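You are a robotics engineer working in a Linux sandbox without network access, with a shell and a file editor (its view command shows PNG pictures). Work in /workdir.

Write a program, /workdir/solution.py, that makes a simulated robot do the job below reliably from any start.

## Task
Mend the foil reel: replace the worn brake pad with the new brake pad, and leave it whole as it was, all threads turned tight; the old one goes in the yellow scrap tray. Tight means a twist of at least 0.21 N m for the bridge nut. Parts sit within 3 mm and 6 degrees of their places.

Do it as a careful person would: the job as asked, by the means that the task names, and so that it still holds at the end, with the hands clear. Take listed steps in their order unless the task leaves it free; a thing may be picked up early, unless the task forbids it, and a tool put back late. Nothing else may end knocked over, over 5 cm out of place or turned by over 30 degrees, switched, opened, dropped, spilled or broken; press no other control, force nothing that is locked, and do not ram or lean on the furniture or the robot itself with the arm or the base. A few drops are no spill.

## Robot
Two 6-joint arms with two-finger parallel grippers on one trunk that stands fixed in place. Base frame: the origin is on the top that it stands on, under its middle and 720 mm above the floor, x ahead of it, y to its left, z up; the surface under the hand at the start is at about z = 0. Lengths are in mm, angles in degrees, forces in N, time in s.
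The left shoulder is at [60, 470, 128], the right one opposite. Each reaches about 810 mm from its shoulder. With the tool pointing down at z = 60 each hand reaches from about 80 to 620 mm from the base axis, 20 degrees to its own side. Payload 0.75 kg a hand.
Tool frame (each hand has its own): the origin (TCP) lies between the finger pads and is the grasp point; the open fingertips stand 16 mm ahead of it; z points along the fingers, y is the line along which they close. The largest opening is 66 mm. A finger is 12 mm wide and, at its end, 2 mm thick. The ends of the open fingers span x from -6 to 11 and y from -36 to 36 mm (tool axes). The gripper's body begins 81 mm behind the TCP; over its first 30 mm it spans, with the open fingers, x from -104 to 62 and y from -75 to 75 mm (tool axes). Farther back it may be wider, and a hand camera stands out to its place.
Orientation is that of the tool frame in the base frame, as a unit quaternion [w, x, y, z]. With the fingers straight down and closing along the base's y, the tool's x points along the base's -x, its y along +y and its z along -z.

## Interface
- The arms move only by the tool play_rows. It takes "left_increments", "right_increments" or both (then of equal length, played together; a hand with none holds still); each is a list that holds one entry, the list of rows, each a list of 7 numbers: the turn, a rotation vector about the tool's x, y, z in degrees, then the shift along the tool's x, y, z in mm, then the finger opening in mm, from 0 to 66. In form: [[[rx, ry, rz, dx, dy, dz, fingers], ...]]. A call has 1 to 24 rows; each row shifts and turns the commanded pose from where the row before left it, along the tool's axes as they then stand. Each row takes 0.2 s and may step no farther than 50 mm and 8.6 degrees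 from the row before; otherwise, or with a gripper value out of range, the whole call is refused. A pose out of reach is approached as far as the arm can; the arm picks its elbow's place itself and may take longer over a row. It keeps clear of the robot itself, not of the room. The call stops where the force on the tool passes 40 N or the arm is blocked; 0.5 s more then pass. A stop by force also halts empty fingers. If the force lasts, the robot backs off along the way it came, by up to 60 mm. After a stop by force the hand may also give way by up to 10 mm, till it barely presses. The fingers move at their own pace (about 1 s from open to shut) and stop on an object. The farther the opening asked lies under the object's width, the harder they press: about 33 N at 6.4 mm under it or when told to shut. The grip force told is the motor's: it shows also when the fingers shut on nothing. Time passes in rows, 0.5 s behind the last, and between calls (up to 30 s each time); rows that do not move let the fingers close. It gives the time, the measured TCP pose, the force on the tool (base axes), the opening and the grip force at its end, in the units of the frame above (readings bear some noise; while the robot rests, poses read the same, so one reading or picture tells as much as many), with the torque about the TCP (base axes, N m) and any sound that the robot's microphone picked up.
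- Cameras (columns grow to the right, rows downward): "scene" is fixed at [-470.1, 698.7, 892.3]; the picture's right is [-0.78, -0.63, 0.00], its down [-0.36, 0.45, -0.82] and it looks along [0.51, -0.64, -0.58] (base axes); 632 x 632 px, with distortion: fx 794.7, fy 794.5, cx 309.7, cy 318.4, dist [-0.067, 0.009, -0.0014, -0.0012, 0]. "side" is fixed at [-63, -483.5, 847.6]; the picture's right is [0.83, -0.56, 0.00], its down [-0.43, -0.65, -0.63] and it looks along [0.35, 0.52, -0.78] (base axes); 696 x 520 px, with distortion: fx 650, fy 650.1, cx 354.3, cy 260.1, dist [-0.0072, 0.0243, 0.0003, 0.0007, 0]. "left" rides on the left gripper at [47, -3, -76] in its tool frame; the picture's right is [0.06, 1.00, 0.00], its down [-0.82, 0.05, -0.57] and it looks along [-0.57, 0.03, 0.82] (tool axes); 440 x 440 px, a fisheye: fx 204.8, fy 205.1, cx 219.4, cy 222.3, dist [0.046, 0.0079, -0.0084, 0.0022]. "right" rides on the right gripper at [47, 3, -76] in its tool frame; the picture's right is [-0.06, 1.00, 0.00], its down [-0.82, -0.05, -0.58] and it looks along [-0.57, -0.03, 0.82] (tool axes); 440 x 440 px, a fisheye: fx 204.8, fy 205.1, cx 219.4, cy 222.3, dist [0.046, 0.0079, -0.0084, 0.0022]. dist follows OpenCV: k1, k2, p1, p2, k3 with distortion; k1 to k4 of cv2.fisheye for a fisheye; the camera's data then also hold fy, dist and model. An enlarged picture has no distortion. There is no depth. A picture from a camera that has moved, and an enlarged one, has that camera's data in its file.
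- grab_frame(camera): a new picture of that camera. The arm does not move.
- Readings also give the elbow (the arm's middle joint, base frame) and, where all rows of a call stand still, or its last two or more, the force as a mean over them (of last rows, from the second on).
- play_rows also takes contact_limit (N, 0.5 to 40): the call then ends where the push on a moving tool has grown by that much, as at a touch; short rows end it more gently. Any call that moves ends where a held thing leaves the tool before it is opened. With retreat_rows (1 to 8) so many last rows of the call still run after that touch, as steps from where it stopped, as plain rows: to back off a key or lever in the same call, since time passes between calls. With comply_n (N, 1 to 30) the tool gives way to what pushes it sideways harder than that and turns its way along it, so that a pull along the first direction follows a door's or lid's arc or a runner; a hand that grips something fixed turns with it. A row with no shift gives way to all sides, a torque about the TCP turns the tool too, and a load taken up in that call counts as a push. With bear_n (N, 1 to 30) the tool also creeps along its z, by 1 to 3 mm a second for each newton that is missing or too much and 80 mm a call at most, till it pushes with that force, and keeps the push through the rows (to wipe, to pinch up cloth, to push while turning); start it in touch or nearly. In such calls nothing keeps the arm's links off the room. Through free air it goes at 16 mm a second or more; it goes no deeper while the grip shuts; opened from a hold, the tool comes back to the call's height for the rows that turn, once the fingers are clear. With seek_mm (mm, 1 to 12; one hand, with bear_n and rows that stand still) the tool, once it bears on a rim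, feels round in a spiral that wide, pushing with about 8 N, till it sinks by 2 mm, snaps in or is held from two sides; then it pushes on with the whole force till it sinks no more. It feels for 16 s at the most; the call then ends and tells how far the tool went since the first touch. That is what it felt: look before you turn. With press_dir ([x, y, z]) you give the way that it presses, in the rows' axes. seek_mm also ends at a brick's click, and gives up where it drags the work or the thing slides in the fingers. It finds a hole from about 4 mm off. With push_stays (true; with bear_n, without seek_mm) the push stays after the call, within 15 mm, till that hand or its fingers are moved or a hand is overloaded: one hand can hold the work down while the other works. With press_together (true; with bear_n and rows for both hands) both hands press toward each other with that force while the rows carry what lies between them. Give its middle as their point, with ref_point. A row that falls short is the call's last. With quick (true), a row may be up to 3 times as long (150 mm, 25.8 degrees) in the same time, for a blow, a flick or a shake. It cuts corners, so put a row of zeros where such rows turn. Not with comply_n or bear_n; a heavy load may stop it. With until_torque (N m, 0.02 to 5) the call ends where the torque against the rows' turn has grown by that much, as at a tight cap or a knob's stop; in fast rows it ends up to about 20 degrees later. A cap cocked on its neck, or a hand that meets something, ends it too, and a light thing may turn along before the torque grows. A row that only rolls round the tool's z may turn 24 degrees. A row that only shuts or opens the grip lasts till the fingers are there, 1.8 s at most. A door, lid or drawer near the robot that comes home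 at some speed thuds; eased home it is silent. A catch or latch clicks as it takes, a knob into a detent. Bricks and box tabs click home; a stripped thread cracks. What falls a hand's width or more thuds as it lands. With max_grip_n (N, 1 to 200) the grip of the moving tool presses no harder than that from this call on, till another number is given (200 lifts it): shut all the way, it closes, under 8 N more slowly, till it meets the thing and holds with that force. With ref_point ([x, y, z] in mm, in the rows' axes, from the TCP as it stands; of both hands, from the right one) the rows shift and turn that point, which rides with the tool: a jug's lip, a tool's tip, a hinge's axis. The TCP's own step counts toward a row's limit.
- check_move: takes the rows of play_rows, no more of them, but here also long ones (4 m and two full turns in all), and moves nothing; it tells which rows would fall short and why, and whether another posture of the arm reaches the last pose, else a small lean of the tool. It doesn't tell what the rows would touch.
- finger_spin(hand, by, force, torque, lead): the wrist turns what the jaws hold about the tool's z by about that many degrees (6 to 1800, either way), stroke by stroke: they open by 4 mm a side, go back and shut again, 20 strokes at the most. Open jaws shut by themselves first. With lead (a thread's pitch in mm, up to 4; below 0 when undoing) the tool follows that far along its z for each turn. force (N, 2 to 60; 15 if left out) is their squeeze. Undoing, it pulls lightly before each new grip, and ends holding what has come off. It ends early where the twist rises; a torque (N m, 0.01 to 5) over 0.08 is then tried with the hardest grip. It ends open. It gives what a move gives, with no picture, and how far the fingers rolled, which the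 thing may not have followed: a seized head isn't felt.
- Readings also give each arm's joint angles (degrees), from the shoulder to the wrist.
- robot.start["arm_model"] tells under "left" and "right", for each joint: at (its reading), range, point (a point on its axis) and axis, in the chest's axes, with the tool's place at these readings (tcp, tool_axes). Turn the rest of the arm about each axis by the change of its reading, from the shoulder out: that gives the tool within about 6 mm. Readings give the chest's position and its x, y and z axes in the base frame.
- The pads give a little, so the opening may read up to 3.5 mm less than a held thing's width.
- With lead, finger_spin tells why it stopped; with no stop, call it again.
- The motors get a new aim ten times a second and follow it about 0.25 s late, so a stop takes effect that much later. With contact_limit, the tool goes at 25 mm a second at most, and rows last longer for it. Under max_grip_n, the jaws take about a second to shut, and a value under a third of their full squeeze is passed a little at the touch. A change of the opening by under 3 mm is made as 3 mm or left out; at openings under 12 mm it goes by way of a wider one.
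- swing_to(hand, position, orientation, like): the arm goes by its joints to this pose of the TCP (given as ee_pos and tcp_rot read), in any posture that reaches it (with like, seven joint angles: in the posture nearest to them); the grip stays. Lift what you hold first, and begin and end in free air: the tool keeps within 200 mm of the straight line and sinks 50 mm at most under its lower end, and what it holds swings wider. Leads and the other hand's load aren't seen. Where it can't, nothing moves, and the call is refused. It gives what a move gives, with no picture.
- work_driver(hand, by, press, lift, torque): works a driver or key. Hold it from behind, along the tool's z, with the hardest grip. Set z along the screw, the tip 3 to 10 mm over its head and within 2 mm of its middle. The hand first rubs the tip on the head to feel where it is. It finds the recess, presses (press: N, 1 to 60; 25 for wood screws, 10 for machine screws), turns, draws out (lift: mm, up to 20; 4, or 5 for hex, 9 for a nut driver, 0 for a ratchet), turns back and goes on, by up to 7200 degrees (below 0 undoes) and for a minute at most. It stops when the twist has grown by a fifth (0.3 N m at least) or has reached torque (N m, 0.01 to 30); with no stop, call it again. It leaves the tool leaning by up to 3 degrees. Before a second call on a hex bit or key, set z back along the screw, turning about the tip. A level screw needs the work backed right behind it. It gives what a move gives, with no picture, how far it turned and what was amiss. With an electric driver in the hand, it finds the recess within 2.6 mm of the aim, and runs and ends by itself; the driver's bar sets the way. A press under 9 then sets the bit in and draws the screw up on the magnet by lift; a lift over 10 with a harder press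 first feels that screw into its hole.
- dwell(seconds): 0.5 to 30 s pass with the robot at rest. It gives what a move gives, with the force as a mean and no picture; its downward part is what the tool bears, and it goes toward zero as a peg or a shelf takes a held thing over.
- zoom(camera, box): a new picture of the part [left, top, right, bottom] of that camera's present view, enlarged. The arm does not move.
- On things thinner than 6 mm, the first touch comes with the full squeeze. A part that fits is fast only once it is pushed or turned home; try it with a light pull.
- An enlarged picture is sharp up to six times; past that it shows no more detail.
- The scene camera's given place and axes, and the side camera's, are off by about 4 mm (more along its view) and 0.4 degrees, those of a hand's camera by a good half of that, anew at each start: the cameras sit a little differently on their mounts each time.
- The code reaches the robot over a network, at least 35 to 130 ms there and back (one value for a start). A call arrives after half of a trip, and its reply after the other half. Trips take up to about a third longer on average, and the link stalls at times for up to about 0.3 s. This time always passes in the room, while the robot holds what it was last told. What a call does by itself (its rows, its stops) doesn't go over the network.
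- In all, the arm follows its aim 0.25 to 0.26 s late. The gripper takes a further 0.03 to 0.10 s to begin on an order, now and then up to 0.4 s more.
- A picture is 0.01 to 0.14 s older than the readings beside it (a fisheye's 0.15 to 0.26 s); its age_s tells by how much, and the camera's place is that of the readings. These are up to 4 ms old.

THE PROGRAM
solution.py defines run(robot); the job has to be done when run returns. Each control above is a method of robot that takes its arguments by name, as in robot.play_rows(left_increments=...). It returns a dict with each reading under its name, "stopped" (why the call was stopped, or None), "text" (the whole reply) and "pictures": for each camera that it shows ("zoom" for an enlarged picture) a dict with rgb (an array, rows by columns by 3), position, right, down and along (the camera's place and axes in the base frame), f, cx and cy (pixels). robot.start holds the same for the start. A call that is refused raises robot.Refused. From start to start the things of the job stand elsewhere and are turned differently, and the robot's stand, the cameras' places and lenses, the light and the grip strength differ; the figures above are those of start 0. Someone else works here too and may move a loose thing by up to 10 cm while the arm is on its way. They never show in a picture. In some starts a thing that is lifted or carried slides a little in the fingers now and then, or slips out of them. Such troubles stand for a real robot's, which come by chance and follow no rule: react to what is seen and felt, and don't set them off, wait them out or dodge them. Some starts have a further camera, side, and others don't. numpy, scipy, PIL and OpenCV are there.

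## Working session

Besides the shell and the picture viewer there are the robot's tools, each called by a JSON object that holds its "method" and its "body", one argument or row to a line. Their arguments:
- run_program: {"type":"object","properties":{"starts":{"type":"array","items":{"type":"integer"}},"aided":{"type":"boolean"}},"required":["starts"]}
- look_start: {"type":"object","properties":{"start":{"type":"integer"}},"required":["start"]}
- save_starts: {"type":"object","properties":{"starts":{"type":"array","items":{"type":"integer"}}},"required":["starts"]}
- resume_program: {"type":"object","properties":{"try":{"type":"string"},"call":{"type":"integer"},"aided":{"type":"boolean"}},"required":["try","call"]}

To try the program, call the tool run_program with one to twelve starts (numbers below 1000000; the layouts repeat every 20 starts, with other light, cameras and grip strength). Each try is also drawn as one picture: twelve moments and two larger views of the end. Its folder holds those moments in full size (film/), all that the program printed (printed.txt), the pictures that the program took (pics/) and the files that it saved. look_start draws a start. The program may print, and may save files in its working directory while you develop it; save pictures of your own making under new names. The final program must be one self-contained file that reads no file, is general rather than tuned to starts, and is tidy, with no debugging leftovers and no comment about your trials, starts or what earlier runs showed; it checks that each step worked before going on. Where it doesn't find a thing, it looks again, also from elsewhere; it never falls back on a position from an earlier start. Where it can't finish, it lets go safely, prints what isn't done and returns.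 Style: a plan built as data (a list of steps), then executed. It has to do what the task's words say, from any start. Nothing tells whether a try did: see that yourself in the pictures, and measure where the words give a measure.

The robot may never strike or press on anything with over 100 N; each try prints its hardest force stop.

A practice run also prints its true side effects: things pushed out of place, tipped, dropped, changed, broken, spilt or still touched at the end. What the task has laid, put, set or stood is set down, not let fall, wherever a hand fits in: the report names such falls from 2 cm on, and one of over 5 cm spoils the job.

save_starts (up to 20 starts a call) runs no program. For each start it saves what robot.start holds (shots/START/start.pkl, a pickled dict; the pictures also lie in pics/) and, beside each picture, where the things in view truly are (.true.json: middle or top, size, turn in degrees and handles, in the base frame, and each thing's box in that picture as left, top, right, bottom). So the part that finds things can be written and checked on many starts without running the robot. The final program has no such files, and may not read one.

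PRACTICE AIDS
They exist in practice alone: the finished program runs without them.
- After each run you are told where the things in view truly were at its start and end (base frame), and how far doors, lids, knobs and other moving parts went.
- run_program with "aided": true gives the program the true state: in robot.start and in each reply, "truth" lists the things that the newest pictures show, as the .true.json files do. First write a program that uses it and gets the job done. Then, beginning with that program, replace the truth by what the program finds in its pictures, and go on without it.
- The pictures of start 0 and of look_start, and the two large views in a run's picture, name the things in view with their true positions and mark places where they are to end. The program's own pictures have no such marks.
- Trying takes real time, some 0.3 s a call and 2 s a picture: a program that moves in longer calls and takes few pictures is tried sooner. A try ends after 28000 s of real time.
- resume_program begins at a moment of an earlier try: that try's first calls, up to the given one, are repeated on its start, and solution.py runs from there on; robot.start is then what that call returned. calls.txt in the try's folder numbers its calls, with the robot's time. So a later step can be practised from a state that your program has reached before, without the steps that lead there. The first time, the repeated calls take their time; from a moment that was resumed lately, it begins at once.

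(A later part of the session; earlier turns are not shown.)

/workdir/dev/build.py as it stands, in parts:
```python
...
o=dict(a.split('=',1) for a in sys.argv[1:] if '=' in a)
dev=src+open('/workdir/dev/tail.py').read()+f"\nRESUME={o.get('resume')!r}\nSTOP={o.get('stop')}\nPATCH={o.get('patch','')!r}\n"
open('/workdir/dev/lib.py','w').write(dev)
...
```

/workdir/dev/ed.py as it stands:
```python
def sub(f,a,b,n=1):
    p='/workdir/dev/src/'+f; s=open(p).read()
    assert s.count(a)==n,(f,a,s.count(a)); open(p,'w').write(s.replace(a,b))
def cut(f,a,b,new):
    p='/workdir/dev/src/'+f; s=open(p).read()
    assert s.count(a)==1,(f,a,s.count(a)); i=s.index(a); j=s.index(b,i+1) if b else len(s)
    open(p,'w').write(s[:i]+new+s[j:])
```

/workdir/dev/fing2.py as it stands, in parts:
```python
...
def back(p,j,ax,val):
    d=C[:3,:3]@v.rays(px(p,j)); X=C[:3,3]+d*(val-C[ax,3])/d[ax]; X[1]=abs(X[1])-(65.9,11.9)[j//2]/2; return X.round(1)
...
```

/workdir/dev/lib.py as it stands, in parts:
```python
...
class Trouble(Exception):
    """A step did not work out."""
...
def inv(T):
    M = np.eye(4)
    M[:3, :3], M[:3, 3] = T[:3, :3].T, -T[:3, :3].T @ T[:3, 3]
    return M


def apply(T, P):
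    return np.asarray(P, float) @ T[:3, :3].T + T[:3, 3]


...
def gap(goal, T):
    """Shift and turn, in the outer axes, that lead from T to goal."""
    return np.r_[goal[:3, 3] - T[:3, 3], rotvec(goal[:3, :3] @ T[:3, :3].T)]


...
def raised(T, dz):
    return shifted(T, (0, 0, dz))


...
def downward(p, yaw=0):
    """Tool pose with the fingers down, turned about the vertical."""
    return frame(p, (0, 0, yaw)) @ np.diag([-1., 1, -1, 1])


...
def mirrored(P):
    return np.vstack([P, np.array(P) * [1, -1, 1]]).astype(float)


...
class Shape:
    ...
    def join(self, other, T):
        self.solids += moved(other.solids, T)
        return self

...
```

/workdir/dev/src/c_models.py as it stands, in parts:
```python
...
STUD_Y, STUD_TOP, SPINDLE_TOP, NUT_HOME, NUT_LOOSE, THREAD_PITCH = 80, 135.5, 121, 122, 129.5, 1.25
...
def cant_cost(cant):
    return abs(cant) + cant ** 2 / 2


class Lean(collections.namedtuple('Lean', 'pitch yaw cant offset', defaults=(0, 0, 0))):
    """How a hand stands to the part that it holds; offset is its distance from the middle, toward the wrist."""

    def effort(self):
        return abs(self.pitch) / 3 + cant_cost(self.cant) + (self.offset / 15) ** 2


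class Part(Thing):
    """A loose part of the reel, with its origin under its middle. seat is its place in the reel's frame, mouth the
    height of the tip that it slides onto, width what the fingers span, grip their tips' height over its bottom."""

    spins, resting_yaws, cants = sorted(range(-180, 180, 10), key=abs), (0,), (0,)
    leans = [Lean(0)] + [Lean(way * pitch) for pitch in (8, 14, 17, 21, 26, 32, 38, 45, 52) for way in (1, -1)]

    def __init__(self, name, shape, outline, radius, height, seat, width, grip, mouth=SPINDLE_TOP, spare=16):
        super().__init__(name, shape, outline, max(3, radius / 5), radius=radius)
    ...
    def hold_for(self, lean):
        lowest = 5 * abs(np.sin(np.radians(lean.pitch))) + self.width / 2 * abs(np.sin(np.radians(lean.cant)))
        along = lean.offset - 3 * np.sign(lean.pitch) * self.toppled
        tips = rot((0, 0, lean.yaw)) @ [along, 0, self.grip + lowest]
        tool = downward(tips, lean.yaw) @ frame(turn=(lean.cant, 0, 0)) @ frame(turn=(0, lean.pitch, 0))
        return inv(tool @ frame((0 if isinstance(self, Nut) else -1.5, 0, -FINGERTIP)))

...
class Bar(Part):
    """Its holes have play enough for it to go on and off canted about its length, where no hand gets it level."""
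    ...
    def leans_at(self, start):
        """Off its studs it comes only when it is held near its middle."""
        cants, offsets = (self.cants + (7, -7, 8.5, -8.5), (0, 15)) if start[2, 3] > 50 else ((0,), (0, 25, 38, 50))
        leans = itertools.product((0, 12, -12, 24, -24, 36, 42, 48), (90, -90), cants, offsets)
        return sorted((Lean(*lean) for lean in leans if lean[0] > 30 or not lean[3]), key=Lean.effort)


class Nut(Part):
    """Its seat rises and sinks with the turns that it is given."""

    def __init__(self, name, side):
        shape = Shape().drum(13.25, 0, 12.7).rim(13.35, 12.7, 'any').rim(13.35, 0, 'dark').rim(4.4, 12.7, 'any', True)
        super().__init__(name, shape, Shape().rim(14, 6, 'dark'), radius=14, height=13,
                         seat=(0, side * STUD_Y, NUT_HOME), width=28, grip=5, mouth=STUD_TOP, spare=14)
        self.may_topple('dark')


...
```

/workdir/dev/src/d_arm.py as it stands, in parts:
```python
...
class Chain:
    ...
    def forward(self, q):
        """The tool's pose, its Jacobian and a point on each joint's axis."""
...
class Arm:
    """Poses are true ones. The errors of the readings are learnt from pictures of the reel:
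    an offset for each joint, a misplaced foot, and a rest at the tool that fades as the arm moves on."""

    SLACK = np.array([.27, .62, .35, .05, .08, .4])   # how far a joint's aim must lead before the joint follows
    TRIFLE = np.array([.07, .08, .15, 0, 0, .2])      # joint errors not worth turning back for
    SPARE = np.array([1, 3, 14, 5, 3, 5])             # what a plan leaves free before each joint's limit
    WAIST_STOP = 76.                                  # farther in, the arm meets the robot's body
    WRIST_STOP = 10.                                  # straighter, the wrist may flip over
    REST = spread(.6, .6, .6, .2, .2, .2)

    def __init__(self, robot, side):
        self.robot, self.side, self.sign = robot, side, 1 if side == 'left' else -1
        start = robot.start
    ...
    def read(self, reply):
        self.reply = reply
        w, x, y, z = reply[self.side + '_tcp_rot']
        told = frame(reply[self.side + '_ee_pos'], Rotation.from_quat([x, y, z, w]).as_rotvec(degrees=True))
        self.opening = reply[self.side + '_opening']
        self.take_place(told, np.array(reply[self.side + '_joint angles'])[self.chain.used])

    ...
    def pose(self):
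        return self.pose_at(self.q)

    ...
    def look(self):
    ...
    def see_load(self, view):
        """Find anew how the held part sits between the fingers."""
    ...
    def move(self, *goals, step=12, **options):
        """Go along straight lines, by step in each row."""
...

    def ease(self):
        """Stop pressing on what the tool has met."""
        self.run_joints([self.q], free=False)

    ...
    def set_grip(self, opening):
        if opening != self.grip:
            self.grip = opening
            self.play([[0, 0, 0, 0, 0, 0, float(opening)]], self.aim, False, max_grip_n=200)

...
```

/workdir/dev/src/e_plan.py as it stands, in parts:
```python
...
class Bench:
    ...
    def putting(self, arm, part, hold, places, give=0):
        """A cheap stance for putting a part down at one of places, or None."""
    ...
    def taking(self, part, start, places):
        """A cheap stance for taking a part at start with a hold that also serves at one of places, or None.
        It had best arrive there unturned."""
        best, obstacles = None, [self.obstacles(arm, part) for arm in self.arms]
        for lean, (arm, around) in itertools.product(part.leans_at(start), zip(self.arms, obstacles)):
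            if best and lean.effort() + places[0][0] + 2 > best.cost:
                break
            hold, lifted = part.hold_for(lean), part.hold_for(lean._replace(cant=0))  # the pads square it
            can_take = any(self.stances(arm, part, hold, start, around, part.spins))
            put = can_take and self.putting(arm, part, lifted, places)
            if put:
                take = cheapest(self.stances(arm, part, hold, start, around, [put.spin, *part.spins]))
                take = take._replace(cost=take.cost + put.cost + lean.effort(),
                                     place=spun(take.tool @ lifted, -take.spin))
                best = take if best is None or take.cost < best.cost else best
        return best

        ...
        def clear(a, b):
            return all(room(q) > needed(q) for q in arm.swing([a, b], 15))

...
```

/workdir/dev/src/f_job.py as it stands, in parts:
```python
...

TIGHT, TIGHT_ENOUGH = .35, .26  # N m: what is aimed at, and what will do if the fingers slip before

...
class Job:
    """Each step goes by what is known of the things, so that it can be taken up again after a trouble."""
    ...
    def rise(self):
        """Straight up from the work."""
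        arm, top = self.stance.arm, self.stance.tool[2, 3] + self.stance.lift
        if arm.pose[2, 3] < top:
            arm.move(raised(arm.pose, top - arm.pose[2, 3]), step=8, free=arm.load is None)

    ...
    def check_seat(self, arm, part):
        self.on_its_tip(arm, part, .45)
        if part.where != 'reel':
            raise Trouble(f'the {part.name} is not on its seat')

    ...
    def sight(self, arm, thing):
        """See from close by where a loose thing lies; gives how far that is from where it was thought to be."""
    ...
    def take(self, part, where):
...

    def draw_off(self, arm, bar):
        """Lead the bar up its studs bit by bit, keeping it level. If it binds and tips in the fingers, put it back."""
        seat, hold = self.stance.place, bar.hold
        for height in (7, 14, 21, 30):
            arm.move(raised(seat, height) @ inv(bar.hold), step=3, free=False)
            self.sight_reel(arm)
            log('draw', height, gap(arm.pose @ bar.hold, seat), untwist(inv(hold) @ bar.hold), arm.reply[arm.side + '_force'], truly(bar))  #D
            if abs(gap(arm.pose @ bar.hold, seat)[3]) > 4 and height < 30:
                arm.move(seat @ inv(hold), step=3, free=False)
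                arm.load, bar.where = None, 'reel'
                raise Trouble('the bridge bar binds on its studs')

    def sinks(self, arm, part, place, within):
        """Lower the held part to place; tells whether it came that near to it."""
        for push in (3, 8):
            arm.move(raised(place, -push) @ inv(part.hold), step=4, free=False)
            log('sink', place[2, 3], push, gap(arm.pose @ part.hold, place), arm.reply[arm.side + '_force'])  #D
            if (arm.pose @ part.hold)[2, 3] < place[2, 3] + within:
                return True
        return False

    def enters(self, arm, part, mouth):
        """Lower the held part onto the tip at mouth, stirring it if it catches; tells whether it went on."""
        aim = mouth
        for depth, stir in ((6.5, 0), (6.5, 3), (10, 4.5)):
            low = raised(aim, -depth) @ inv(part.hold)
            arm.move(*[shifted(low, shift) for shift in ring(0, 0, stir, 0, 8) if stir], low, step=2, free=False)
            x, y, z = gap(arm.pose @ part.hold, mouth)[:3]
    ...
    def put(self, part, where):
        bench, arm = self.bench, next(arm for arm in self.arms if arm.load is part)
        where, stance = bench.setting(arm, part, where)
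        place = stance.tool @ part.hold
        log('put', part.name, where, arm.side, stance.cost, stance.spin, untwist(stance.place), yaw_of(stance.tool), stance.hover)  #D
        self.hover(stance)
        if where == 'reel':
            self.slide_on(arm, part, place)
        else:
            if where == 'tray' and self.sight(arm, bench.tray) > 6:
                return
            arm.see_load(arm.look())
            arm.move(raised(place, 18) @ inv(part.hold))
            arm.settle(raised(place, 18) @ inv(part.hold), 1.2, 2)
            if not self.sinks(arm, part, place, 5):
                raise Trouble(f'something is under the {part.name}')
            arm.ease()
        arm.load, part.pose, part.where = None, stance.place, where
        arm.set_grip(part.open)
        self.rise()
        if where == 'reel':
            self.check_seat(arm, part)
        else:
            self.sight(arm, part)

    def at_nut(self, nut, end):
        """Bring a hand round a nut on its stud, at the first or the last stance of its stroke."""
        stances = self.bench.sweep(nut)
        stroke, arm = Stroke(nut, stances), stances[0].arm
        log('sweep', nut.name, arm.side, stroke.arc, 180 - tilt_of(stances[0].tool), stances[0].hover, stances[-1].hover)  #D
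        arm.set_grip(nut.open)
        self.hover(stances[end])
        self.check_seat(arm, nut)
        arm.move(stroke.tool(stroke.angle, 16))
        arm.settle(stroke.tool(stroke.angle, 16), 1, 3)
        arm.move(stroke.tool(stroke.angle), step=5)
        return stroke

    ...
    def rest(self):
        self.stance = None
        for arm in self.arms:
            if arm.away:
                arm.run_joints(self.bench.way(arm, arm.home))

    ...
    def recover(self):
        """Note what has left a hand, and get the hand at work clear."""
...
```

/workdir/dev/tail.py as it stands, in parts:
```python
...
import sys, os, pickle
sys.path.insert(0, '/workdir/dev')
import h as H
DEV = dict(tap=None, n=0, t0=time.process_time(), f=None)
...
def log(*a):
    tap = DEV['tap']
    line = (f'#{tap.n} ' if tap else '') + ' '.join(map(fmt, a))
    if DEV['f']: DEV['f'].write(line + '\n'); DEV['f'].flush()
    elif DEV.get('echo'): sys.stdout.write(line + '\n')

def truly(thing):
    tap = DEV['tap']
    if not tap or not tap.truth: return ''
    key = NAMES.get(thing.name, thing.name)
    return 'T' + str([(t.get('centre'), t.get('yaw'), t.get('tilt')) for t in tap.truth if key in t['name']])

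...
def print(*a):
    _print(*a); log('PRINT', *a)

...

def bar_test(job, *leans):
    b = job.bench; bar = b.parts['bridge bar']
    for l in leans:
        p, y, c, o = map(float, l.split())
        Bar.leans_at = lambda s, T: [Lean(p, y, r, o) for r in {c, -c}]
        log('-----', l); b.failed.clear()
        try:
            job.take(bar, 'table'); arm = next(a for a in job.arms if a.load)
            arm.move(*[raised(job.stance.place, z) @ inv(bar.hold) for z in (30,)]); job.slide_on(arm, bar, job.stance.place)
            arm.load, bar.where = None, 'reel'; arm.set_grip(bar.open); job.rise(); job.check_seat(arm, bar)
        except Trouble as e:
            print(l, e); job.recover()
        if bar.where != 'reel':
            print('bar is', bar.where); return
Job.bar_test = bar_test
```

```bash
cd /workdir; ls runs | tail -8; for r in 035 036; do cat runs/${r}_start179/log.txt | grep -v '^#[0-9]* learn' | cut -c1-230 | head -70; done
```

```text
033_start171
033_start174
033_start175
033_start176
033_start179
034_start179
035_start179
036_start179
#223 ----- 42 4 50
#223 take bridge bar right 53.48 0 -89.89 42.15 [73.2 -9.4 122.9 30.8 29.0 148.4]
#224 way 1 1 [3, 2] [40.0, 23.9]
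#233 at [0.4 -0.6 -0.1 -0.0 -0.3 0.2]
#234 clamp bridge bar 29.40 27.40
#236 load bridge bar [0.3 1.4 -1.7 -0.4 -0.2 -0.4] [126.9 -0.6 114.6 -0.8 4.2 -0.3] T[([130.0, -1.0, 120.0], -90.0, 2)] sup 0.77 n 152
#236 draw 7 [-0.6 -0.6 1.5 -0.8 0.2 -0.4] [0.3 1.4 -1.7 -0.4 -0.2 -0.4] [1.1, 4.2, -6.6] T[([130.0, -1.0, 120.0], -90.0, 2)]
#238 load bridge bar [-0.2 -0.3 -2.3 -2.5 -0.2 0.2] [127.1 -0.7 125.0 -2.3 4.3 0.2] T[([130.0, -1.0, 130.0], -90.0, 3)] sup 0.82 n 152
#238 draw 14 [-0.4 -0.8 11.9 -2.3 0.3 0.2] [0.1 1.0 -4.0 -2.9 -0.3 -0.2] [0.4, 6.2, -3.3] T[([130.0, -1.0, 130.0], -90.0, 3)]
#240 load bridge bar [-0.1 -0.6 -2.8 -3.2 -0.2 0.1] [127.2 -1.0 128.8 -3.5 4.1 0.6] T[([130.0, 0.0, 134.0], -89.0, 4)] sup 0.80 n 152
#240 draw 21 [-0.3 -1.0 15.7 -3.5 0.1 0.6] [0.0 0.3 -6.8 -6.1 -0.5 -0.1] [1.4, 10.7, -2.6] T[([130.0, 0.0, 134.0], -89.0, 4)]
#242 load bridge bar [-0.2 -0.2 -6.7 -4.2 -0.4 0.4] [127.2 0.6 134.6 -4.5 3.8 0.7] T[([130.0, 0.0, 140.0], -89.0, 8)] sup 0.58 n 151
#242 draw 30 [-0.2 0.6 21.5 -4.5 -0.2 0.7] [-0.0 -0.6 -13.4 -10.3 -0.9 0.3] [1.7, 14.1, -3.1] T[([130.0, 0.0, 140.0], -89.0, 8)]
#244 load bridge bar [-0.1 -1.1 -2.9 -5.1 -0.1 -0.0] [127.4 0.2 138.3 -9.8 4.0 0.4] T[([130.0, 1.0, 144.0], -89.0, 10)] sup 0.81 n 151
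#244 put bridge bar reel right 2.63 0 [127.8 0.0 112.0 0.0 0.0 0.1] -90.03 [72.5 -12.4 135.0 88.3 15.1 89.2]
#246 load bridge bar [0.9 -1.7 -9.5 -9.1 -1.0 -0.7] [125.9 0.6 138.5 -9.5 -0.6 -0.2] T[([129.0, 1.0, 144.0], -90.0, 10)] sup 0.82 n 149
#248 load bridge bar [-0.0 -0.1 -6.8 -6.6 -0.2 0.0] [127.0 0.4 134.5 -6.4 -0.4 0.2] T[([130.0, 0.0, 140.0], -90.0, 7)] sup 0.80 n 152
#254 mouth (0, 0) [0.2 -0.3 2.9 -0.8 0.0 0.2] T[([130.0, 0.0, 139.0], -89.0, 5)]
#255 enter 6.50 0 [0.3 -1.6 -7.3 -0.3 -0.4 0.2] [1.8, 9.8, 3.9] T[([130.0, -1.0, 133.0], -90.0, 1)]
#256 load bridge bar [-0.3 1.2 -0.4 -0.6 0.1 0.3] [127.5 -0.2 127.7 -0.9 -0.2 0.6] T[([130.0, -1.0, 133.0], -90.0, 1)] sup 0.81 n 149
#257 sink 112.00 3 [-0.1 -0.2 2.6 0.8 -0.4 0.2] [-0.5, 8.1, 7.6]
#260 tip bridge bar [-0.5 0.7 -0.6 0.0 -0.4 0.2] T[([130.0, 1.0, 117.0], -90.0, 0)] sup 0.82 n 126
#260 ----- 42 2 70
#260 take bridge bar right 56.02 0 -89.89 42.04 [73.0 -13.2 126.7 29.2 28.4 148.3]
#260 way 1 1 [2, 1] [19.5, 17.2]
#266 at [0.3 0.4 -0.8 -0.1 -0.2 0.4]
#267 clamp bridge bar 29.90 27.20
#269 load bridge bar [-0.3 0.6 -1.0 -1.2 -0.0 0.2] [127.2 -0.4 114.7 -2.0 1.8 0.6] T[([130.0, 0.0, 120.0], -89.0, 2)] sup 0.77 n 155
#269 draw 7 [-0.4 -0.5 2.2 -2.0 -0.2 0.6] [-0.3 0.6 -1.0 -1.2 -0.0 0.2] [-0.8, 6.6, -9.4] T[([130.0, 0.0, 120.0], -89.0, 2)]
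#271 load bridge bar [0.1 -0.1 -5.5 -3.3 -0.0 -0.1] [127.2 0.2 119.4 -3.6 1.5 0.5] T[([130.0, 0.0, 125.0], -90.0, 5)] sup 0.70 n 154
#271 draw 14 [-0.5 0.1 6.9 -3.6 -0.5 0.4] [-0.2 0.4 -6.5 -4.5 -0.1 0.1] [1.9, 12.5, -2.7] T[([130.0, 0.0, 125.0], -90.0, 5)]
#273 load bridge bar [0.5 -1.7 -9.0 -7.9 -0.3 -0.3] [126.8 0.4 124.0 -8.0 1.2 0.2] T[([130.0, 1.0, 130.0], -90.0, 8)] sup 0.78 n 154
#273 draw 21 [-0.8 0.4 11.4 -7.9 -0.8 0.2] [0.4 -2.0 -15.4 -12.4 -0.4 -0.3] [1.1, 17.5, -4.1] T[([130.0, 1.0, 130.0], -90.0, 8)]
#274 PRINT 42 2 70 the bridge bar binds on its studs
#276 ----- 42 5.5 50
#276 take bridge bar left 61.11 0 90.11 42.29 [74.5 -8.3 122.6 28.5 28.3 146.4]
#277 way 1 1 [1, 1] [16.2, 72.5]
#289 at [0.9 1.0 -0.6 -0.0 0.0 0.2]
#290 clamp bridge bar 29.40 27.10
#292 load bridge bar [-0.6 0.3 -2.0 0.7 -0.1 -0.7] [126.7 0.8 114.9 0.7 5.8 0.2] T[([130.0, 1.0, 121.0], -90.0, 4)] sup 0.74 n 153
#292 draw 7 [-0.7 0.7 1.4 0.7 0.3 0.1] [-0.6 0.3 -2.0 0.7 -0.1 -0.7] [0.9, -6.5, -8.2] T[([130.0, 1.0, 121.0], -90.0, 4)]
#294 load bridge bar [-0.2 -0.1 -0.2 0.7 -0.1 -0.1] [126.8 0.7 122.1 1.0 5.7 0.4] T[([130.0, 1.0, 128.0], -90.0, 4)] sup 0.79 n 152
#294 draw 14 [-0.5 0.7 8.7 1.0 0.2 0.2] [-0.8 0.2 -2.3 1.4 -0.1 -0.8] [-0.6, -8.6, -9.6] T[([130.0, 1.0, 128.0], -90.0, 4)]
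#296 load bridge bar [-0.0 0.2 -1.3 1.3 -0.1 -0.1] [126.8 0.9 128.9 1.6 5.8 0.3] T[([130.0, 1.0, 134.0], -90.0, 5)] sup 0.78 n 152
#296 draw 21 [-0.5 0.8 15.5 1.6 0.3 0.1] [-0.8 0.4 -3.6 2.7 -0.2 -0.8] [0.4, -7.3, -8.7] T[([130.0, 1.0, 134.0], -90.0, 5)]
#298 load bridge bar [-0.8 -0.2 1.2 0.4 -0.0 -0.4] [126.8 -0.6 141.2 0.4 5.8 -0.2] T[([130.0, 0.0, 140.0], -90.0, 8)] sup 0.47 n 152
#298 draw 30 [-0.6 -0.6 27.7 0.4 0.3 -0.3] [-1.5 0.1 -2.5 3.1 -0.3 -1.2] [-0.9, -9.7, -7.0] T[([130.0, 0.0, 140.0], -90.0, 8)]
#300 load bridge bar [-0.6 -0.4 1.2 0.1 0.0 -0.4] [126.2 -1.9 149.9 0.5 6.1 0.0] T[([130.0, -1.0, 145.0], -90.0, 10)] sup 0.48 n 153
#300 put bridge bar reel left 23.87 0 [127.8 0.0 112.0 -0.0 5.5 0.1] 91.77 [74.6 -9.3 125.8 32.6 23.2 143.8]
#302 load bridge bar [-0.0 0.2 -1.1 1.4 0.1 0.0] [126.1 -1.5 149.7 0.9 5.5 -0.1] T[([130.0, 0.0, 146.0], -90.0, 9)] sup 0.49 n 153
#304 load bridge bar [0.1 0.0 0.6 -1.1 -0.1 -0.0] [126.3 -0.5 141.9 -1.1 4.9 -0.4] T[([130.0, 0.0, 139.0], -90.0, 7)] sup 0.48 n 152
#310 mouth (0, 0) [-0.5 -0.0 3.1 -0.0 0.6 0.0] T[([130.0, 0.0, 137.0], -90.0, 7)]
#311 enter 6.50 0 [-0.4 0.7 -7.3 0.0 0.3 -0.0] [-1.9, -4.2, 2.8] T[([130.0, 1.0, 129.0], -90.0, 5)]
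#312 load bridge bar [0.4 0.1 -4.6 2.0 -0.0 -0.1] [127.3 0.9 123.3 2.0 5.7 -0.0] T[([130.0, 1.0, 129.0], -90.0, 5)] sup 0.78 n 152
#313 sink 112.00 3 [-0.8 -0.3 0.5 -0.3 -0.0 -0.4] [-2.4, 3.2, 8.6]
#316 tip bridge bar [0.2 0.2 -0.3 0.3 -0.5 -0.3] T[([131.0, 0.0, 117.0], -90.0, 0)] sup 0.83 n 125
#316 ----- 42 4 70
#316 take bridge bar left 59.88 0 90.11 42.15 [74.1 -12.2 126.3 26.3 27.9 147.2]
#324 at [-0.5 0.3 -0.5 -0.0 0.4 0.1]
#325 clamp bridge bar 29.90 30.40
#327 load bridge bar [0.0 -0.0 -2.7 1.0 -0.1 0.1] [126.6 0.6 112.5 1.0 3.9 0.1] T[([130.0, 1.0, 119.0], -90.0, 1)] sup 0.71 n 154
#327 draw 7 [-0.9 0.6 -0.6 1.0 -0.1 -0.1] [0.0 -0.0 -2.7 1.0 -0.1 0.1] [0.0, -4.1, -7.8] T[([130.0, 1.0, 119.0], -90.0, 1)]
#329 load bridge bar [-0.5 -0.4 -3.0 0.8 -0.0 -0.5] [126.7 -0.4 118.8 1.3 4.0 -0.3] T[([130.0, 0.0, 123.0], -91.0, 4)] sup 0.56 n 155
#329 draw 14 [-0.8 -0.4 5.7 1.3 0.0 -0.5] [-0.4 -0.4 -5.8 1.8 -0.1 -0.4] [-0.9, -10.6, -10.1] T[([130.0, 0.0, 123.0], -91.0, 4)]
#331 load bridge bar [-1.4 -0.6 -0.3 0.6 -0.0 -1.0] [126.3 -2.6 132.2 0.7 4.0 -0.7] T[([130.0, -1.0, 130.0], -91.0, 9)] sup 0.43 n 154
#331 draw 21 [-1.2 -2.7 19.2 0.6 0.0 -0.8] [-1.9 -1.0 -6.1 2.4 -0.1 -1.3] [0.9, -13.9, -8.7] T[([130.0, -1.0, 130.0], -91.0, 9)]
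#333 load bridge bar [0.2 -0.5 -1.3 0.7 -0.0 0.1] [125.2 -4.0 137.4 0.8 4.2 0.1] T[([129.0, -1.0, 133.0], -90.0, 11)] sup 0.44 n 153
#333 draw 30 [-2.3 -4.0 24.3 0.8 0.2 -0.0] [-1.7 -1.4 -7.4 3.2 -0.2 -1.2] [1.7, -20.2, -11.6] T[([129.0, -1.0, 133.0], -90.0, 11)]
#335 load bridge bar [0.3 -0.3 -0.4 -0.4 -0.0 0.2] [125.2 -4.5 138.9 0.7 4.4 0.6] T[([129.0, -1.0, 134.0], -89.0, 11)] sup 0.44 n 153
#335 put bridge bar reel left 7.87 0 [127.8 0.0 112.0 -0.0 2.0 0.1] 91.10 [74.9 -14.0 128.9 26.3 23.5 147.1]
#223 ----- 42 -90 4 0
#223 take bridge bar right 59.48 0 -89.89 42.15 [75.7 -0.7 113.1 27.3 28.9 153.5]
#224 way 1 1 [11, 1] [39.9, 10.8]
#233 at [0.4 0.4 0.9 -0.1 0.2 -0.0]
#234 clamp bridge bar 29.60 27.90
#236 load bridge bar [-0.0 -0.8 -2.8 0.3 -0.2 0.4] [127.7 -0.0 112.6 -0.0 4.1 0.1] T[([131.0, -1.0, 119.0], -90.0, 0)] sup 0.78 n 134
#236 draw 7 [0.2 -0.1 -0.4 -0.0 0.1 0.0] [-0.0 -0.8 -2.8 0.3 -0.2 0.4] [0.1, 7.5, -9.4] T[([131.0, -1.0, 119.0], -90.0, 0)]
#238 load bridge bar [0.0 -0.7 0.7 -2.6 -0.1 0.2] [127.4 -0.6 123.0 -2.7 4.2 0.2] T[([130.0, 0.0, 128.0], -90.0, 3)] sup 0.81 n 132
#238 draw 14 [-0.1 -0.6 9.9 -2.7 0.2 0.2] [0.0 -1.4 -2.1 -2.3 -0.3 0.6] [1.0, 5.6, -7.2] T[([130.0, 0.0, 128.0], -90.0, 3)]
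#240 load bridge bar [0.0 -0.0 -0.0 -0.4 -0.2 0.0] [127.9 -0.4 130.9 -0.6 3.8 0.2] T[([131.0, -1.0, 136.0], -90.0, 1)] sup 0.81 n 132
#240 draw 21 [0.4 -0.4 17.9 -0.6 -0.2 0.1] [0.1 -1.5 -2.2 -2.7 -0.5 0.7] [1.1, 9.5, -3.6] T[([131.0, -1.0, 136.0], -90.0, 1)]
#242 load bridge bar [-0.0 -0.6 -0.4 -5.0 -0.1 -0.1] [127.8 -0.3 138.4 -5.2 4.5 -0.1] T[([130.0, 0.0, 144.0], -90.0, 6)] sup 0.83 n 125
#242 draw 30 [0.4 -0.3 25.3 -5.2 0.5 0.0] [0.0 -2.0 -2.5 -7.7 -0.6 0.6] [0.7, 7.2, -8.3] T[([130.0, 0.0, 144.0], -90.0, 6)]
#244 load bridge bar [-0.0 0.0 -0.0 -0.2 -0.1 -0.0] [126.3 -1.0 145.7 -5.7 4.9 0.0] T[([129.0, -1.0, 151.0], -90.0, 6)] sup 0.84 n 125
#246 load bridge bar [0.0 0.1 -0.2 0.1 -0.1 0.0] [128.2 -0.7 139.9 -0.1 4.1 0.0] T[([131.0, -1.0, 146.0], -90.0, 2)] sup 0.82 n 125
#248 load bridge bar [0.0 -0.2 0.3 -0.1 -0.1 0.0] [128.4 -0.7 140.3 0.3 4.5 -0.5] T[([131.0, -1.0, 146.0], -91.0, 3)] sup 0.82 n 125
#256 mouth (0, 0) [0.6 0.1 3.8 0.1 0.2 -0.0] T[([130.0, 0.0, 145.0], -90.0, 3)]
#257 enter 6.50 0 [0.6 -0.6 -5.5 -0.1 -0.4 0.2] [1.0, 0.0, 2.0] T[([130.0, 0.0, 135.0], -90.0, 2)]
#258 load bridge bar [0.1 0.1 -0.2 0.2 -0.1 -0.0] [128.0 -0.0 129.0 0.1 3.4 0.4] T[([130.0, 0.0, 135.0], -90.0, 2)] sup 0.80 n 125
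#259 sink 113.06 3 [0.1 0.6 -1.3 0.1 -0.6 0.4] [0.8, -0.9, 2.6]
#262 tip bridge bar [-0.1 0.5 -0.4 0.1 -0.6 0.2] T[([130.0, 1.0, 117.0], -90.0, 0)] sup 0.84 n 118
#262 ----- 42 -90 5.5 0
#262 take bridge bar right 53.22 0 -89.89 42.29 [74.8 -0.4 112.5 30.2 30.3 151.5]
#262 way 1 1 [1, 1] [11.6, 12.3]
#270 at [-0.0 -0.3 -0.5 -0.1 -0.2 0.3]
#271 clamp bridge bar 29.90 30.60
#273 load bridge bar [-0.2 1.4 -1.7 0.3 -0.2 -0.1] [126.4 -0.0 114.7 0.1 5.6 0.1] T[([130.0, -1.0, 121.0], -90.0, 1)] sup 0.76 n 140
#273 draw 7 [-0.9 -0.0 1.2 0.1 0.1 -0.0] [-0.2 1.4 -1.7 0.3 -0.2 -0.1] [-0.2, 3.3, -7.6] T[([130.0, -1.0, 121.0], -90.0, 1)]
#275 load bridge bar [0.1 -0.6 0.3 -3.3 -0.2 0.6] [127.3 -0.5 123.5 -3.5 6.0 0.5] T[([130.0, 0.0, 129.0], -90.0, 5)] sup 0.81 n 135
#275 draw 14 [-0.1 -0.5 10.1 -3.4 0.5 0.5] [-0.1 0.9 -1.3 -3.0 -0.3 0.6] [0.7, 7.3, -8.3] T[([130.0, 0.0, 129.0], -90.0, 5)]
#277 load bridge bar [0.0 -0.4 -0.5 -4.4 -0.1 0.1] [127.5 -0.1 130.9 -4.5 5.4 0.5] T[([130.0, 0.0, 137.0], -90.0, 6)] sup 0.81 n 132
#277 draw 21 [0.2 -0.2 17.5 -4.5 -0.1 0.6] [-0.1 0.5 -1.9 -7.4 -0.4 0.7] [2.1, 10.5, -2.8] T[([130.0, 0.0, 137.0], -90.0, 6)]
#278 PRINT 42 -90 5.5 0 the bridge bar binds on its studs
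#280 ----- 48 -90 2 0
#280 PRINT 48 -90 2 0 there is no way to bring the bridge bar to the table
#280 ----- 48 -90 2 15
#280 take bridge bar right 46.82 0 -89.89 48.03 [75.3 -4.9 121.3 38.4 20.3 141.0]
#280 way 1 1 [1, 1] [11.5, 11.5]
#288 at [-0.9 -0.2 -1.1 -0.2 0.2 0.0]
#289 clamp bridge bar 29.40 28.80
#291 load bridge bar [-0.0 0.9 0.9 0.3 -0.1 0.1] [127.9 0.1 116.8 -0.5 1.9 0.4] T[([131.0, 0.0, 122.0], -90.0, 2)] sup 0.75 n 145
#291 draw 7 [0.3 0.1 4.2 -0.5 -0.1 0.3] [-0.0 0.9 0.9 0.3 -0.1 0.1] [-1.5, 0.9, -6.6] T[([131.0, 0.0, 122.0], -90.0, 2)]
#293 load bridge bar [0.0 0.1 0.2 0.1 -0.1 -0.0] [128.0 -0.4 124.5 -0.3 1.6 0.3] T[([131.0, -1.0, 130.0], -90.0, 1)] sup 0.78 n 147
#293 draw 14 [0.4 -0.5 12.0 -0.3 -0.4 0.2] [-0.0 1.0 1.1 0.3 -0.1 0.1] [1.6, 1.6, -4.7] T[([131.0, -1.0, 130.0], -90.0, 1)]
#295 load bridge bar [-0.0 -0.1 0.1 -0.1 -0.1 -0.0] [128.0 -0.1 131.5 -0.5 1.5 0.2] T[([130.0, 0.0, 137.0], -90.0, 1)] sup 0.81 n 147
#295 draw 21 [0.4 -0.2 19.0 -0.5 -0.5 0.1] [-0.0 0.9 1.2 0.2 -0.2 0.1] [-0.2, 0.7, -6.2] T[([130.0, 0.0, 137.0], -90.0, 1)]
#297 load bridge bar [0.0 -0.1 0.1 -0.0 -0.1 0.0] [127.7 0.2 139.6 -0.6 1.4 0.3] T[([130.0, 0.0, 145.0], -90.0, 1)] sup 0.81 n 147
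#297 draw 30 [0.1 0.1 27.1 -0.6 -0.6 0.2] [0.0 0.8 1.3 0.2 -0.3 0.1] [0.0, 1.3, -6.4] T[([130.0, 0.0, 145.0], -90.0, 1)]
#299 load bridge bar [-0.0 0.2 -0.2 0.1 -0.0 0.0] [128.6 -0.4 148.9 -0.8 1.1 0.3] T[([131.0, -1.0, 154.0], -90.0, 1)] sup 0.82 n 147
#301 load bridge bar [0.0 -0.1 0.1 -0.0 -0.1 -0.0] [128.7 -0.2 140.7 -0.4 1.2 0.8] T[([131.0, 0.0, 146.0], -90.0, 1)] sup 0.82 n 146
#303 load bridge bar [-0.0 0.0 -0.0 -0.0 -0.1 0.0] [128.9 0.6 139.8 -0.1 1.8 0.1] T[([131.0, 0.0, 145.0], -90.0, 2)] sup 0.82 n 146
#305 mouth (0, 0) [-0.2 0.0 3.2 -0.0 -0.0 0.2] T[([130.0, 0.0, 144.0], -90.0, 2)]
#306 enter 6.50 0 [0.1 0.5 -8.0 -0.1 -0.3 0.4] [1.3, 0.3, 3.2] T[([130.0, 0.0, 133.0], -90.0, 2)]
#307 load bridge bar [0.0 -0.0 0.1 -0.1 -0.1 -0.0] [127.3 0.6 127.3 -0.2 1.5 0.6] T[([130.0, 0.0, 132.0], -90.0, 2)] sup 0.79 n 147
#308 sink 112.53 3 [0.2 0.8 -0.2 0.4 -1.0 0.7] [0.9, -6.4, 9.1]
#311 tip bridge bar [-0.1 0.6 -0.2 0.0 -0.4 0.6] T[([130.0, 1.0, 117.0], -89.0, 0)] sup 0.83 n 133
#311 ----- 42 -90 4 15
#311 take bridge bar right 46.12 0 -89.89 42.15 [74.9 -3.2 115.9 28.7 29.1 151.6]
#321 at [-1.8 0.1 -0.6 -0.1 0.1 0.3]
#322 clamp bridge bar 29.40 26.70
#324 load bridge bar [0.0 0.1 -1.3 -0.0 -0.3 -0.3] [127.4 -0.4 115.8 -0.5 3.6 -0.1] T[([130.0, -1.0, 121.0], -90.0, 0)] sup 0.75 n 152
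#324 draw 7 [-0.1 -0.4 2.8 -0.5 -0.4 -0.2] [0.0 0.1 -1.3 -0.0 -0.3 -0.3] [0.5, 1.3, -6.8] T[([130.0, -1.0, 121.0], -90.0, 0)]
#326 load bridge bar [0.1 -0.2 0.3 0.1 -0.3 -0.0] [127.1 -0.5 124.8 -0.3 3.5 0.1] T[([130.0, -1.0, 130.0], -90.0, 0)] sup 0.78 n 152
#326 draw 14 [-0.3 -0.5 11.7 -0.3 -0.5 -0.0] [0.1 -0.1 -1.0 0.0 -0.5 -0.3] [0.3, 0.5, -7.2] T[([130.0, -1.0, 130.0], -90.0, 0)]
#328 load bridge bar [-0.0 0.0 -0.0 -0.1 -0.2 -0.0] [127.2 -0.6 130.8 -0.3 3.5 0.0] T[([130.0, -1.0, 136.0], -90.0, 1)] sup 0.81 n 152
#328 draw 21 [-0.2 -0.7 17.7 -0.3 -0.5 -0.1] [0.1 -0.1 -1.0 -0.1 -0.8 -0.3] [-0.5, 1.6, -6.6] T[([130.0, -1.0, 136.0], -90.0, 1)]
#330 load bridge bar [0.0 0.1 -0.1 -0.1 -0.3 0.0] [126.4 -0.9 140.3 -0.5 3.8 0.1] T[([129.0, -1.0, 146.0], -90.0, 1)] sup 0.81 n 152
#330 draw 30 [-1.1 -1.0 27.2 -0.5 -0.2 0.0] [0.1 0.0 -1.1 -0.2 -1.1 -0.3] [-0.2, 1.6, -6.8] T[([129.0, -1.0, 146.0], -90.0, 1)]
#332 load bridge bar [0.0 -0.0 0.0 0.1 -0.3 -0.0] [126.8 -2.7 146.6 -0.5 3.5 -0.1] T[([129.0, -3.0, 152.0], -90.0, 1)] sup 0.81 n 152
#334 load bridge bar [0.0 -0.0 0.0 0.0 -0.3 -0.0] [126.4 -0.1 141.2 -0.1 3.3 0.4] T[([129.0, 0.0, 147.0], -90.0, 1)] sup 0.81 n 152
```

```bash
cd /workdir; cat dev/h.py | head -90; head -c 1500 runs/036_start179/calls.txt; ls runs/036_start179
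```

```text
# development harness: call counting, logging, checkpoints
import sys,pickle,os,time,json
import numpy as np,cv2
np.set_printoptions(precision=2,suppress=True,linewidth=200)
class Tap:
    def __init__(s,robot,n=0): s._r=robot; s.n=n; s.start=robot.start; s.Refused=robot.Refused; s.pic=None; s.truth=robot.start.get('truth'); s.f=open('tap.txt','w')
    def __getattr__(s,k):
        if k.startswith('_'): raise AttributeError(k)
        def call(**a):
            try: r=getattr(s._r,k)(**a)
            except s._r.Refused as e:
                s.n+=1; s.f.write(f'== {s.n} {k} REFUSED {e}\n'); raise
            s.n+=1
            s.f.write(f'== {s.n} {k} { {x:(y if not x.endswith("increments") else len(y[0])) for x,y in a.items()} } stopped={r["stopped"]}\n{r["text"]}\n'); s.f.flush()
            if r.get('truth'): s.truth=r['truth']
            if r.get('pictures'): s.pic=list(r['pictures'].values())[0]
            return r
        return call
class P(pickle.Pickler):
    def persistent_id(s,o): return 'robot' if isinstance(o,Tap) else None
def save(tap,name,obj):
    with open(f'ck_{name}.pkl','wb') as f: P(f).dump((tap.n,obj))
    open('checkpoints.txt','a').write(f'{name} call {tap.n}\n')
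def load(tap,path):
    class U(pickle.Unpickler):
        def persistent_load(s,i): return tap
    n,obj=U(open(path,'rb')).load()
    if tap is not None: tap.n=n
    return obj
def draw(view,fits,k=2,raw=None):
    from lib import apply
    im=cv2.resize(np.clip(view.rgb,0,255).astype(np.uint8),None,fx=k,fy=k,interpolation=cv2.INTER_CUBIC)
    for f in fits:
        if f is None or not f.count: continue
        uv=view.project(apply(f.seen,f.points)) if hasattr(f,'seen') else view.pixels(apply(f.pose,f.points))
        for u,p in zip(uv,f.matches):
            cv2.circle(im,tuple(int(x) for x in ((u+.5)*k-.5)*8),6,(0,255,0) if p>.5 else (255,0,255),-1,cv2.LINE_AA,3)
    return im
def montage(ims,cols,name):
    ims=list(ims); H=max(i.shape[0] for i in ims); W=max(i.shape[1] for i in ims)
    ims=[cv2.copyMakeBorder(i,0,H-i.shape[0],0,W-i.shape[1],0) for i in ims]
    while len(ims)%cols: ims.append(np.zeros_like(ims[0]))
    cv2.imwrite(name,np.vstack([np.hstack(ims[i:i+cols]) for i in range(0,len(ims),cols)])[:,:,::-1])
def brief(r,h):
    return f"t={r['time_s']} stop={r['stopped']} F={r[h+'_force']} T={r[h+'_ft_torque']} open={r[h+'_opening']} gf={r[h+'_gripper_force']} q={r[h+'_joint angles']} "+' | '.join(l for l in r['text'].split('\n') if not l.startswith(('left_','right_','time_s','chest')) and 'joints allow' not in l)
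1 4.3 s play_rows
2 4.7 s grab_frame
3 9.9 s play_rows
4 10.2 s grab_frame
5 10.4 s grab_frame
6 10.5 s grab_frame
7 17.9 s play_rows
8 18.2 s grab_frame
9 21.1 s play_rows
10 21.4 s grab_frame
11 24.2 s play_rows
12 24.5 s grab_frame
13 27.9 s play_rows
14 30.9 s play_rows
15 31.3 s grab_frame
16 34.0 s play_rows
17 34.3 s grab_frame
18 37.0 s play_rows
19 37.3 s grab_frame
20 40.9 s play_rows
21 40.9 s grab_frame
22 41.1 s grab_frame
23 64.9 s play_rows
24 65.2 s grab_frame
25 73.3 s play_rows
26 76.2 s play_rows
27 76.5 s grab_frame
28 79.5 s play_rows
29 85.4 s play_rows
30 89.8 s play_rows
31 90.1 s grab_frame
32 91.1 s play_rows
33 91.9 s play_rows
34 92.7 s play_rows
35 93.5 s play_rows
36 94.7 s play_rows
37 95.5 s play_rows
38 97.0 s play_rows
39 102.0 s play_rows
40 103.4 s play_rows
41 108.2 s play_rows
42 109.0 s play_rows
43 110.7 s play_rows
44 115.5 s play_rows
45 116.7 s play_rows
46 121.3 s play_rows
47 122.1 s play_rows
48 124.0 s play_rows
49 128.9 s play_rows
50 129.8 s play_rows
51 134.5 s play_rows
52 136.0 s play_rows
53 140.8 s play_rows
54 141.8 s play_rows
55 146.5 s play_rows
56 148.0 s play_rows
57 153.0 s play_rows
58 154.0 s play_rows
59 158.6 s play_rows
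60 159.8 s play_rows
61 164.7 s play_rows
62 165.7 s play_rows
63 170.3 s play_rows
64 172.2 s play_rows
65 177.1 s play_rows
66 178.0 s play_rows
67 182.7 s play_rows
68 184.2 s play_rows
69 189.1 s play_rows
70 190.0 s play_rows
71 194.7 s play_rows
72 196.2 s play_rows
73 201.1 s play_rows
74calls.txt
film
film.png
fits
log.txt
pics
printed.txt
settle.txt
solution.py
tap.txt
```

```bash
cd /workdir; cp -r dev/src dev/src_036; cat > /tmp/e9.py <<'EOF'
import sys; sys.path.insert(0,'/workdir/dev')
from ed import *
cut('c_models.py',"class Lean(collections","class Part(Thing)",'''class Lean(collections.namedtuple('Lean', 'pitch yaw cant skew offset', defaults=(0, 0, 0, 0))):
    """How a hand stands to the part that it holds; offset is its distance from the middle, toward the wrist.
    Cant and skew set the pads off square, about the level and the upright line along them."""

    def effort(self):
        return abs(self.pitch) / 3 + cant_cost(self.cant) + cant_cost(self.skew / 1.5) + (self.offset / 15) ** 2


''')
sub('c_models.py',"tool = downward(tips, lean.yaw) @","tool = downward(tips, lean.yaw + lean.skew) @")
cut('c_models.py','''        """Off its studs it comes only''',"class Nut(Part)",'''        """Off its studs it comes only when it is held near its middle; there a hand may have to stand off square."""
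        steep = itertools.product((0, 2, -2, 4, -4), (0, 3, -3, 6, -6, 9, -9), (0, 15)) if start[2, 3] > 50 else (
            (0, 0, offset) for offset in (0, 25, 38, 50))
        leans = [Lean(pitch, yaw, *rest) for rest in steep for pitch in (0, 12, -12, 24, -24, 36, 42, 48)
                 for yaw in (90, -90) if pitch > 30 or not rest[2]]
        return sorted(leans, key=Lean.effort)


''')
sub('e_plan.py',"part.hold_for(lean._replace(cant=0))  # the pads square it","part.hold_for(lean._replace(cant=0, skew=0))")
sub('e_plan.py',"hold, lifted = part","hold, squared = part")
sub('e_plan.py',"self.putting(arm, part, lifted, places)","self.putting(arm, part, squared, places)")
sub('e_plan.py',"take.tool @ lifted","take.tool @ squared")
sub('d_arm.py',"    TRIFLE = ","    GIVE = np.array([1.33, .22, .25, 5.5, 1.55, 5.5])   # how far each joint yields to a N m\n    TRIFLE = ")
sub('d_arm.py',"    def ease(self):",'''    def brace(self, weight):
        """Let the joints' aim lead by what they will yield to a weight (N), so that it does not pull the hand aside."""
        levers = np.degrees(self.chain.forward(self.q)[1][2]) / 1000
        self.trail = self.trail + self.GIVE * levers * weight

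    def ease(self):''')
cut('f_job.py',"    def draw_off(self","    def sinks(self",'''    def draw_off(self, arm, bar):
        """Lead the bar up its studs bit by bit. If it binds and tips in the fingers, put it back."""
        start, squared, bar.hold = arm.pose, bar.hold, inv(arm.pose) @ bar.pose
        arm.brace(BAR_PULL)
        for height in DRAW:
            arm.move(raised(start, height), step=3, free=False)
            if bar.pose[2, 3] + height > STUD_TOP:
                bar.hold = squared
            arm.see_load(arm.look())
            low, high = np.sort(apply(arm.pose @ bar.hold, mirrored([(0, STUD_Y, 0)]))[:, 2])
            log('draw', height, low, high, gap(arm.pose, start), gap(arm.pose @ bar.hold, bar.pose), arm.reply[arm.side + '_force'], truly(bar))  #D
            if low < min(high - 9, STUD_TOP + 2):
                arm.brace(-BAR_PULL)
                arm.move(start, step=3, free=False)
                self.let_go(arm, bar, 'reel', bar.pose)
                raise Trouble('the bridge bar binds on its studs')

    def let_go(self, arm, part, where, pose):
        arm.load, part.pose, part.where = None, pose, where
        arm.set_grip(part.open)
        self.rise()
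        if where == 'reel':
            self.check_seat(arm, part)
        else:
            self.sight(arm, part)

''')
cut('f_job.py',"        arm.load, part.pose, part.where = None, stance.place, where","    def at_nut",'''        self.let_go(arm, part, where, stance.place)

''')
sub('f_job.py',"TIGHT, TIGHT_ENOUGH =","BAR_PULL = 2.5  # N: the bar's weight and its drag on the studs\nDRAW = (6, 12, 18, 38)\nTIGHT, TIGHT_ENOUGH =")
EOF
python /tmp/e9.py
python - <<'EOF'
s=open('/workdir/dev/tail.py').read()
i=s.index('def bar_test')
s=s[:i]+'''def bar_test(job, *leans):
    global BAR_PULL, DRAW
    b = job.bench; bar = b.parts['bridge bar']
    for l in leans:
        p, y, c, k, o, BAR_PULL = map(float, l.split())
        Bar.leans_at = lambda s, T: [Lean(p, y, r, kk, o) for r in {c, -c} for kk in {k, -k}]
        log('-----', l); b.failed.clear(); last = l is leans[-1]
        DRAW = (6, 12, 18, 38) if last else (6, 12, 18)
        Job.lift_off = _lift_off if last else part_lift
        try:
            job.take(bar, 'table')
        except Trouble as e:
            print(l, e); job.recover()
        if bar.where != 'reel':
            print('bar is', bar.where); return
def part_lift(self, arm, part, hold):
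    arm.load, part.where, part.hold, part.dropped = part, 'hand', hold, False
    start = arm.pose
    self.draw_off(arm, part)
    arm.brace(-BAR_PULL); arm.move(start, step=3, free=False); self.let_go(arm, part, 'reel', part.pose)
Job.bar_test = bar_test

_play = Arm.play
def play(self, rows, aim, free, **o):
    r = _play(self, rows, aim, free, **o)
    if DEV['tap']:
        J = self.chain.forward(self.q)[1]
        tau = np.degrees(J[:3].T @ self.reply[self.side + '_force']) / 1000 + J[3:].T @ self.reply[self.side + '_ft_torque']
        with open('give.txt', 'a') as f: f.write(' '.join(f'{x:.3f}' for x in [DEV['tap'].n, self.sign, self.load is not None, *(self.aim - self.q), *tau, *self.trail, *self.q]) + '\\n')
    return r
Arm.play = play
'''
open('/workdir/dev/tail.py','w').write(s)
EOF
python dev/build.py resume=/workdir/runs/033_start179/ck_03.pkl stop=3 patch="job.bar_test('42 -90 4 0 0 2.5','42 -90 0 6 0 2.5','42 -90 2 3 15 2.5','48 90 2 6 15 2.5','42 90 4 6 0 2.5','48 90 0 9 15 2.5','42 -90 0 0 50 2.5','48 90 2 6 15 2.50')" && python -c "
import sys; sys.path.insert(0,'dev'); import lib"
```

```text
(no output)
```

{"method": "resume_program", "body": {
  "try": "033_start179",
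  "call": 223,
  "aided": true
}}

```text
start 179: the program ran to its end; ended at 622 s after 56 calls; force stops 0; side effects: none; picture: runs/037_start179/film.png
truly, at the start (base frame, mm): new brake pad middle [172.0, 193.0, 5.0], turned -96.0 degrees; reel hub middle [130.0, 0.0, 54.0], turned -90.0 degrees; narrow foil roll middle [130.0, 0.0, 57.0], turned -90.0 degrees; reel flange middle [130.0, 0.0, 89.0], turned -90.0 degrees; brake spring middle [130.0, 0.0, 104.0], turned -90.0 degrees; bridge bar middle [130.0, 0.0, 117.0], turned -90.0 degrees; bridge nut middle [130.0, 80.0, 129.0], turned -90.0 degrees; bridge nut middle [130.0, -80.0, 129.0], turned -90.0 degrees; worn brake pad middle [130.0, 0.0, 23.0], turned -90.0 degrees; yellow scrap tray top [49.0, -178.0, 4.0], turned -101.0 degrees; leaflet middle [335.0, -86.0, 133.0], turned -83.0 degrees; yellow scrap tray middle [49.0, -178.0, 14.0], turned -101.0 degrees
truly, at the end (base frame, mm): new brake pad middle [172.0, 193.0, 5.0], turned -96.0 degrees; reel hub middle [130.0, 0.0, 54.0], turned -90.0 degrees; narrow foil roll middle [130.0, 0.0, 57.0], turned -90.0 degrees; reel flange middle [130.0, 0.0, 89.0], turned -90.0 degrees; brake spring middle [130.0, 0.0, 104.0], turned -90.0 degrees; bridge bar middle [132.0, 1.0, 129.0], turned -89.0 degrees; bridge nut middle [281.0, 218.0, 7.0], turned 50.0 degrees; bridge nut middle [183.0, -259.0, 7.0], turned -34.0 degrees; worn brake pad middle [130.0, 0.0, 23.0], turned -90.0 degrees; yellow scrap tray top [49.0, -178.0, 4.0], turned -101.0 degrees; leaflet middle [335.0, -86.0, 133.0], turned -83.0 degrees; yellow scrap tray middle [49.0, -178.0, 14.0], turned -101.0 degrees
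42 -90 0 6 0 2.5 the bridge bar binds on its studs
42 -90 2 3 15 2.5 the bridge bar is not on its seat
bar is astray
stopped as asked cpu 4
```

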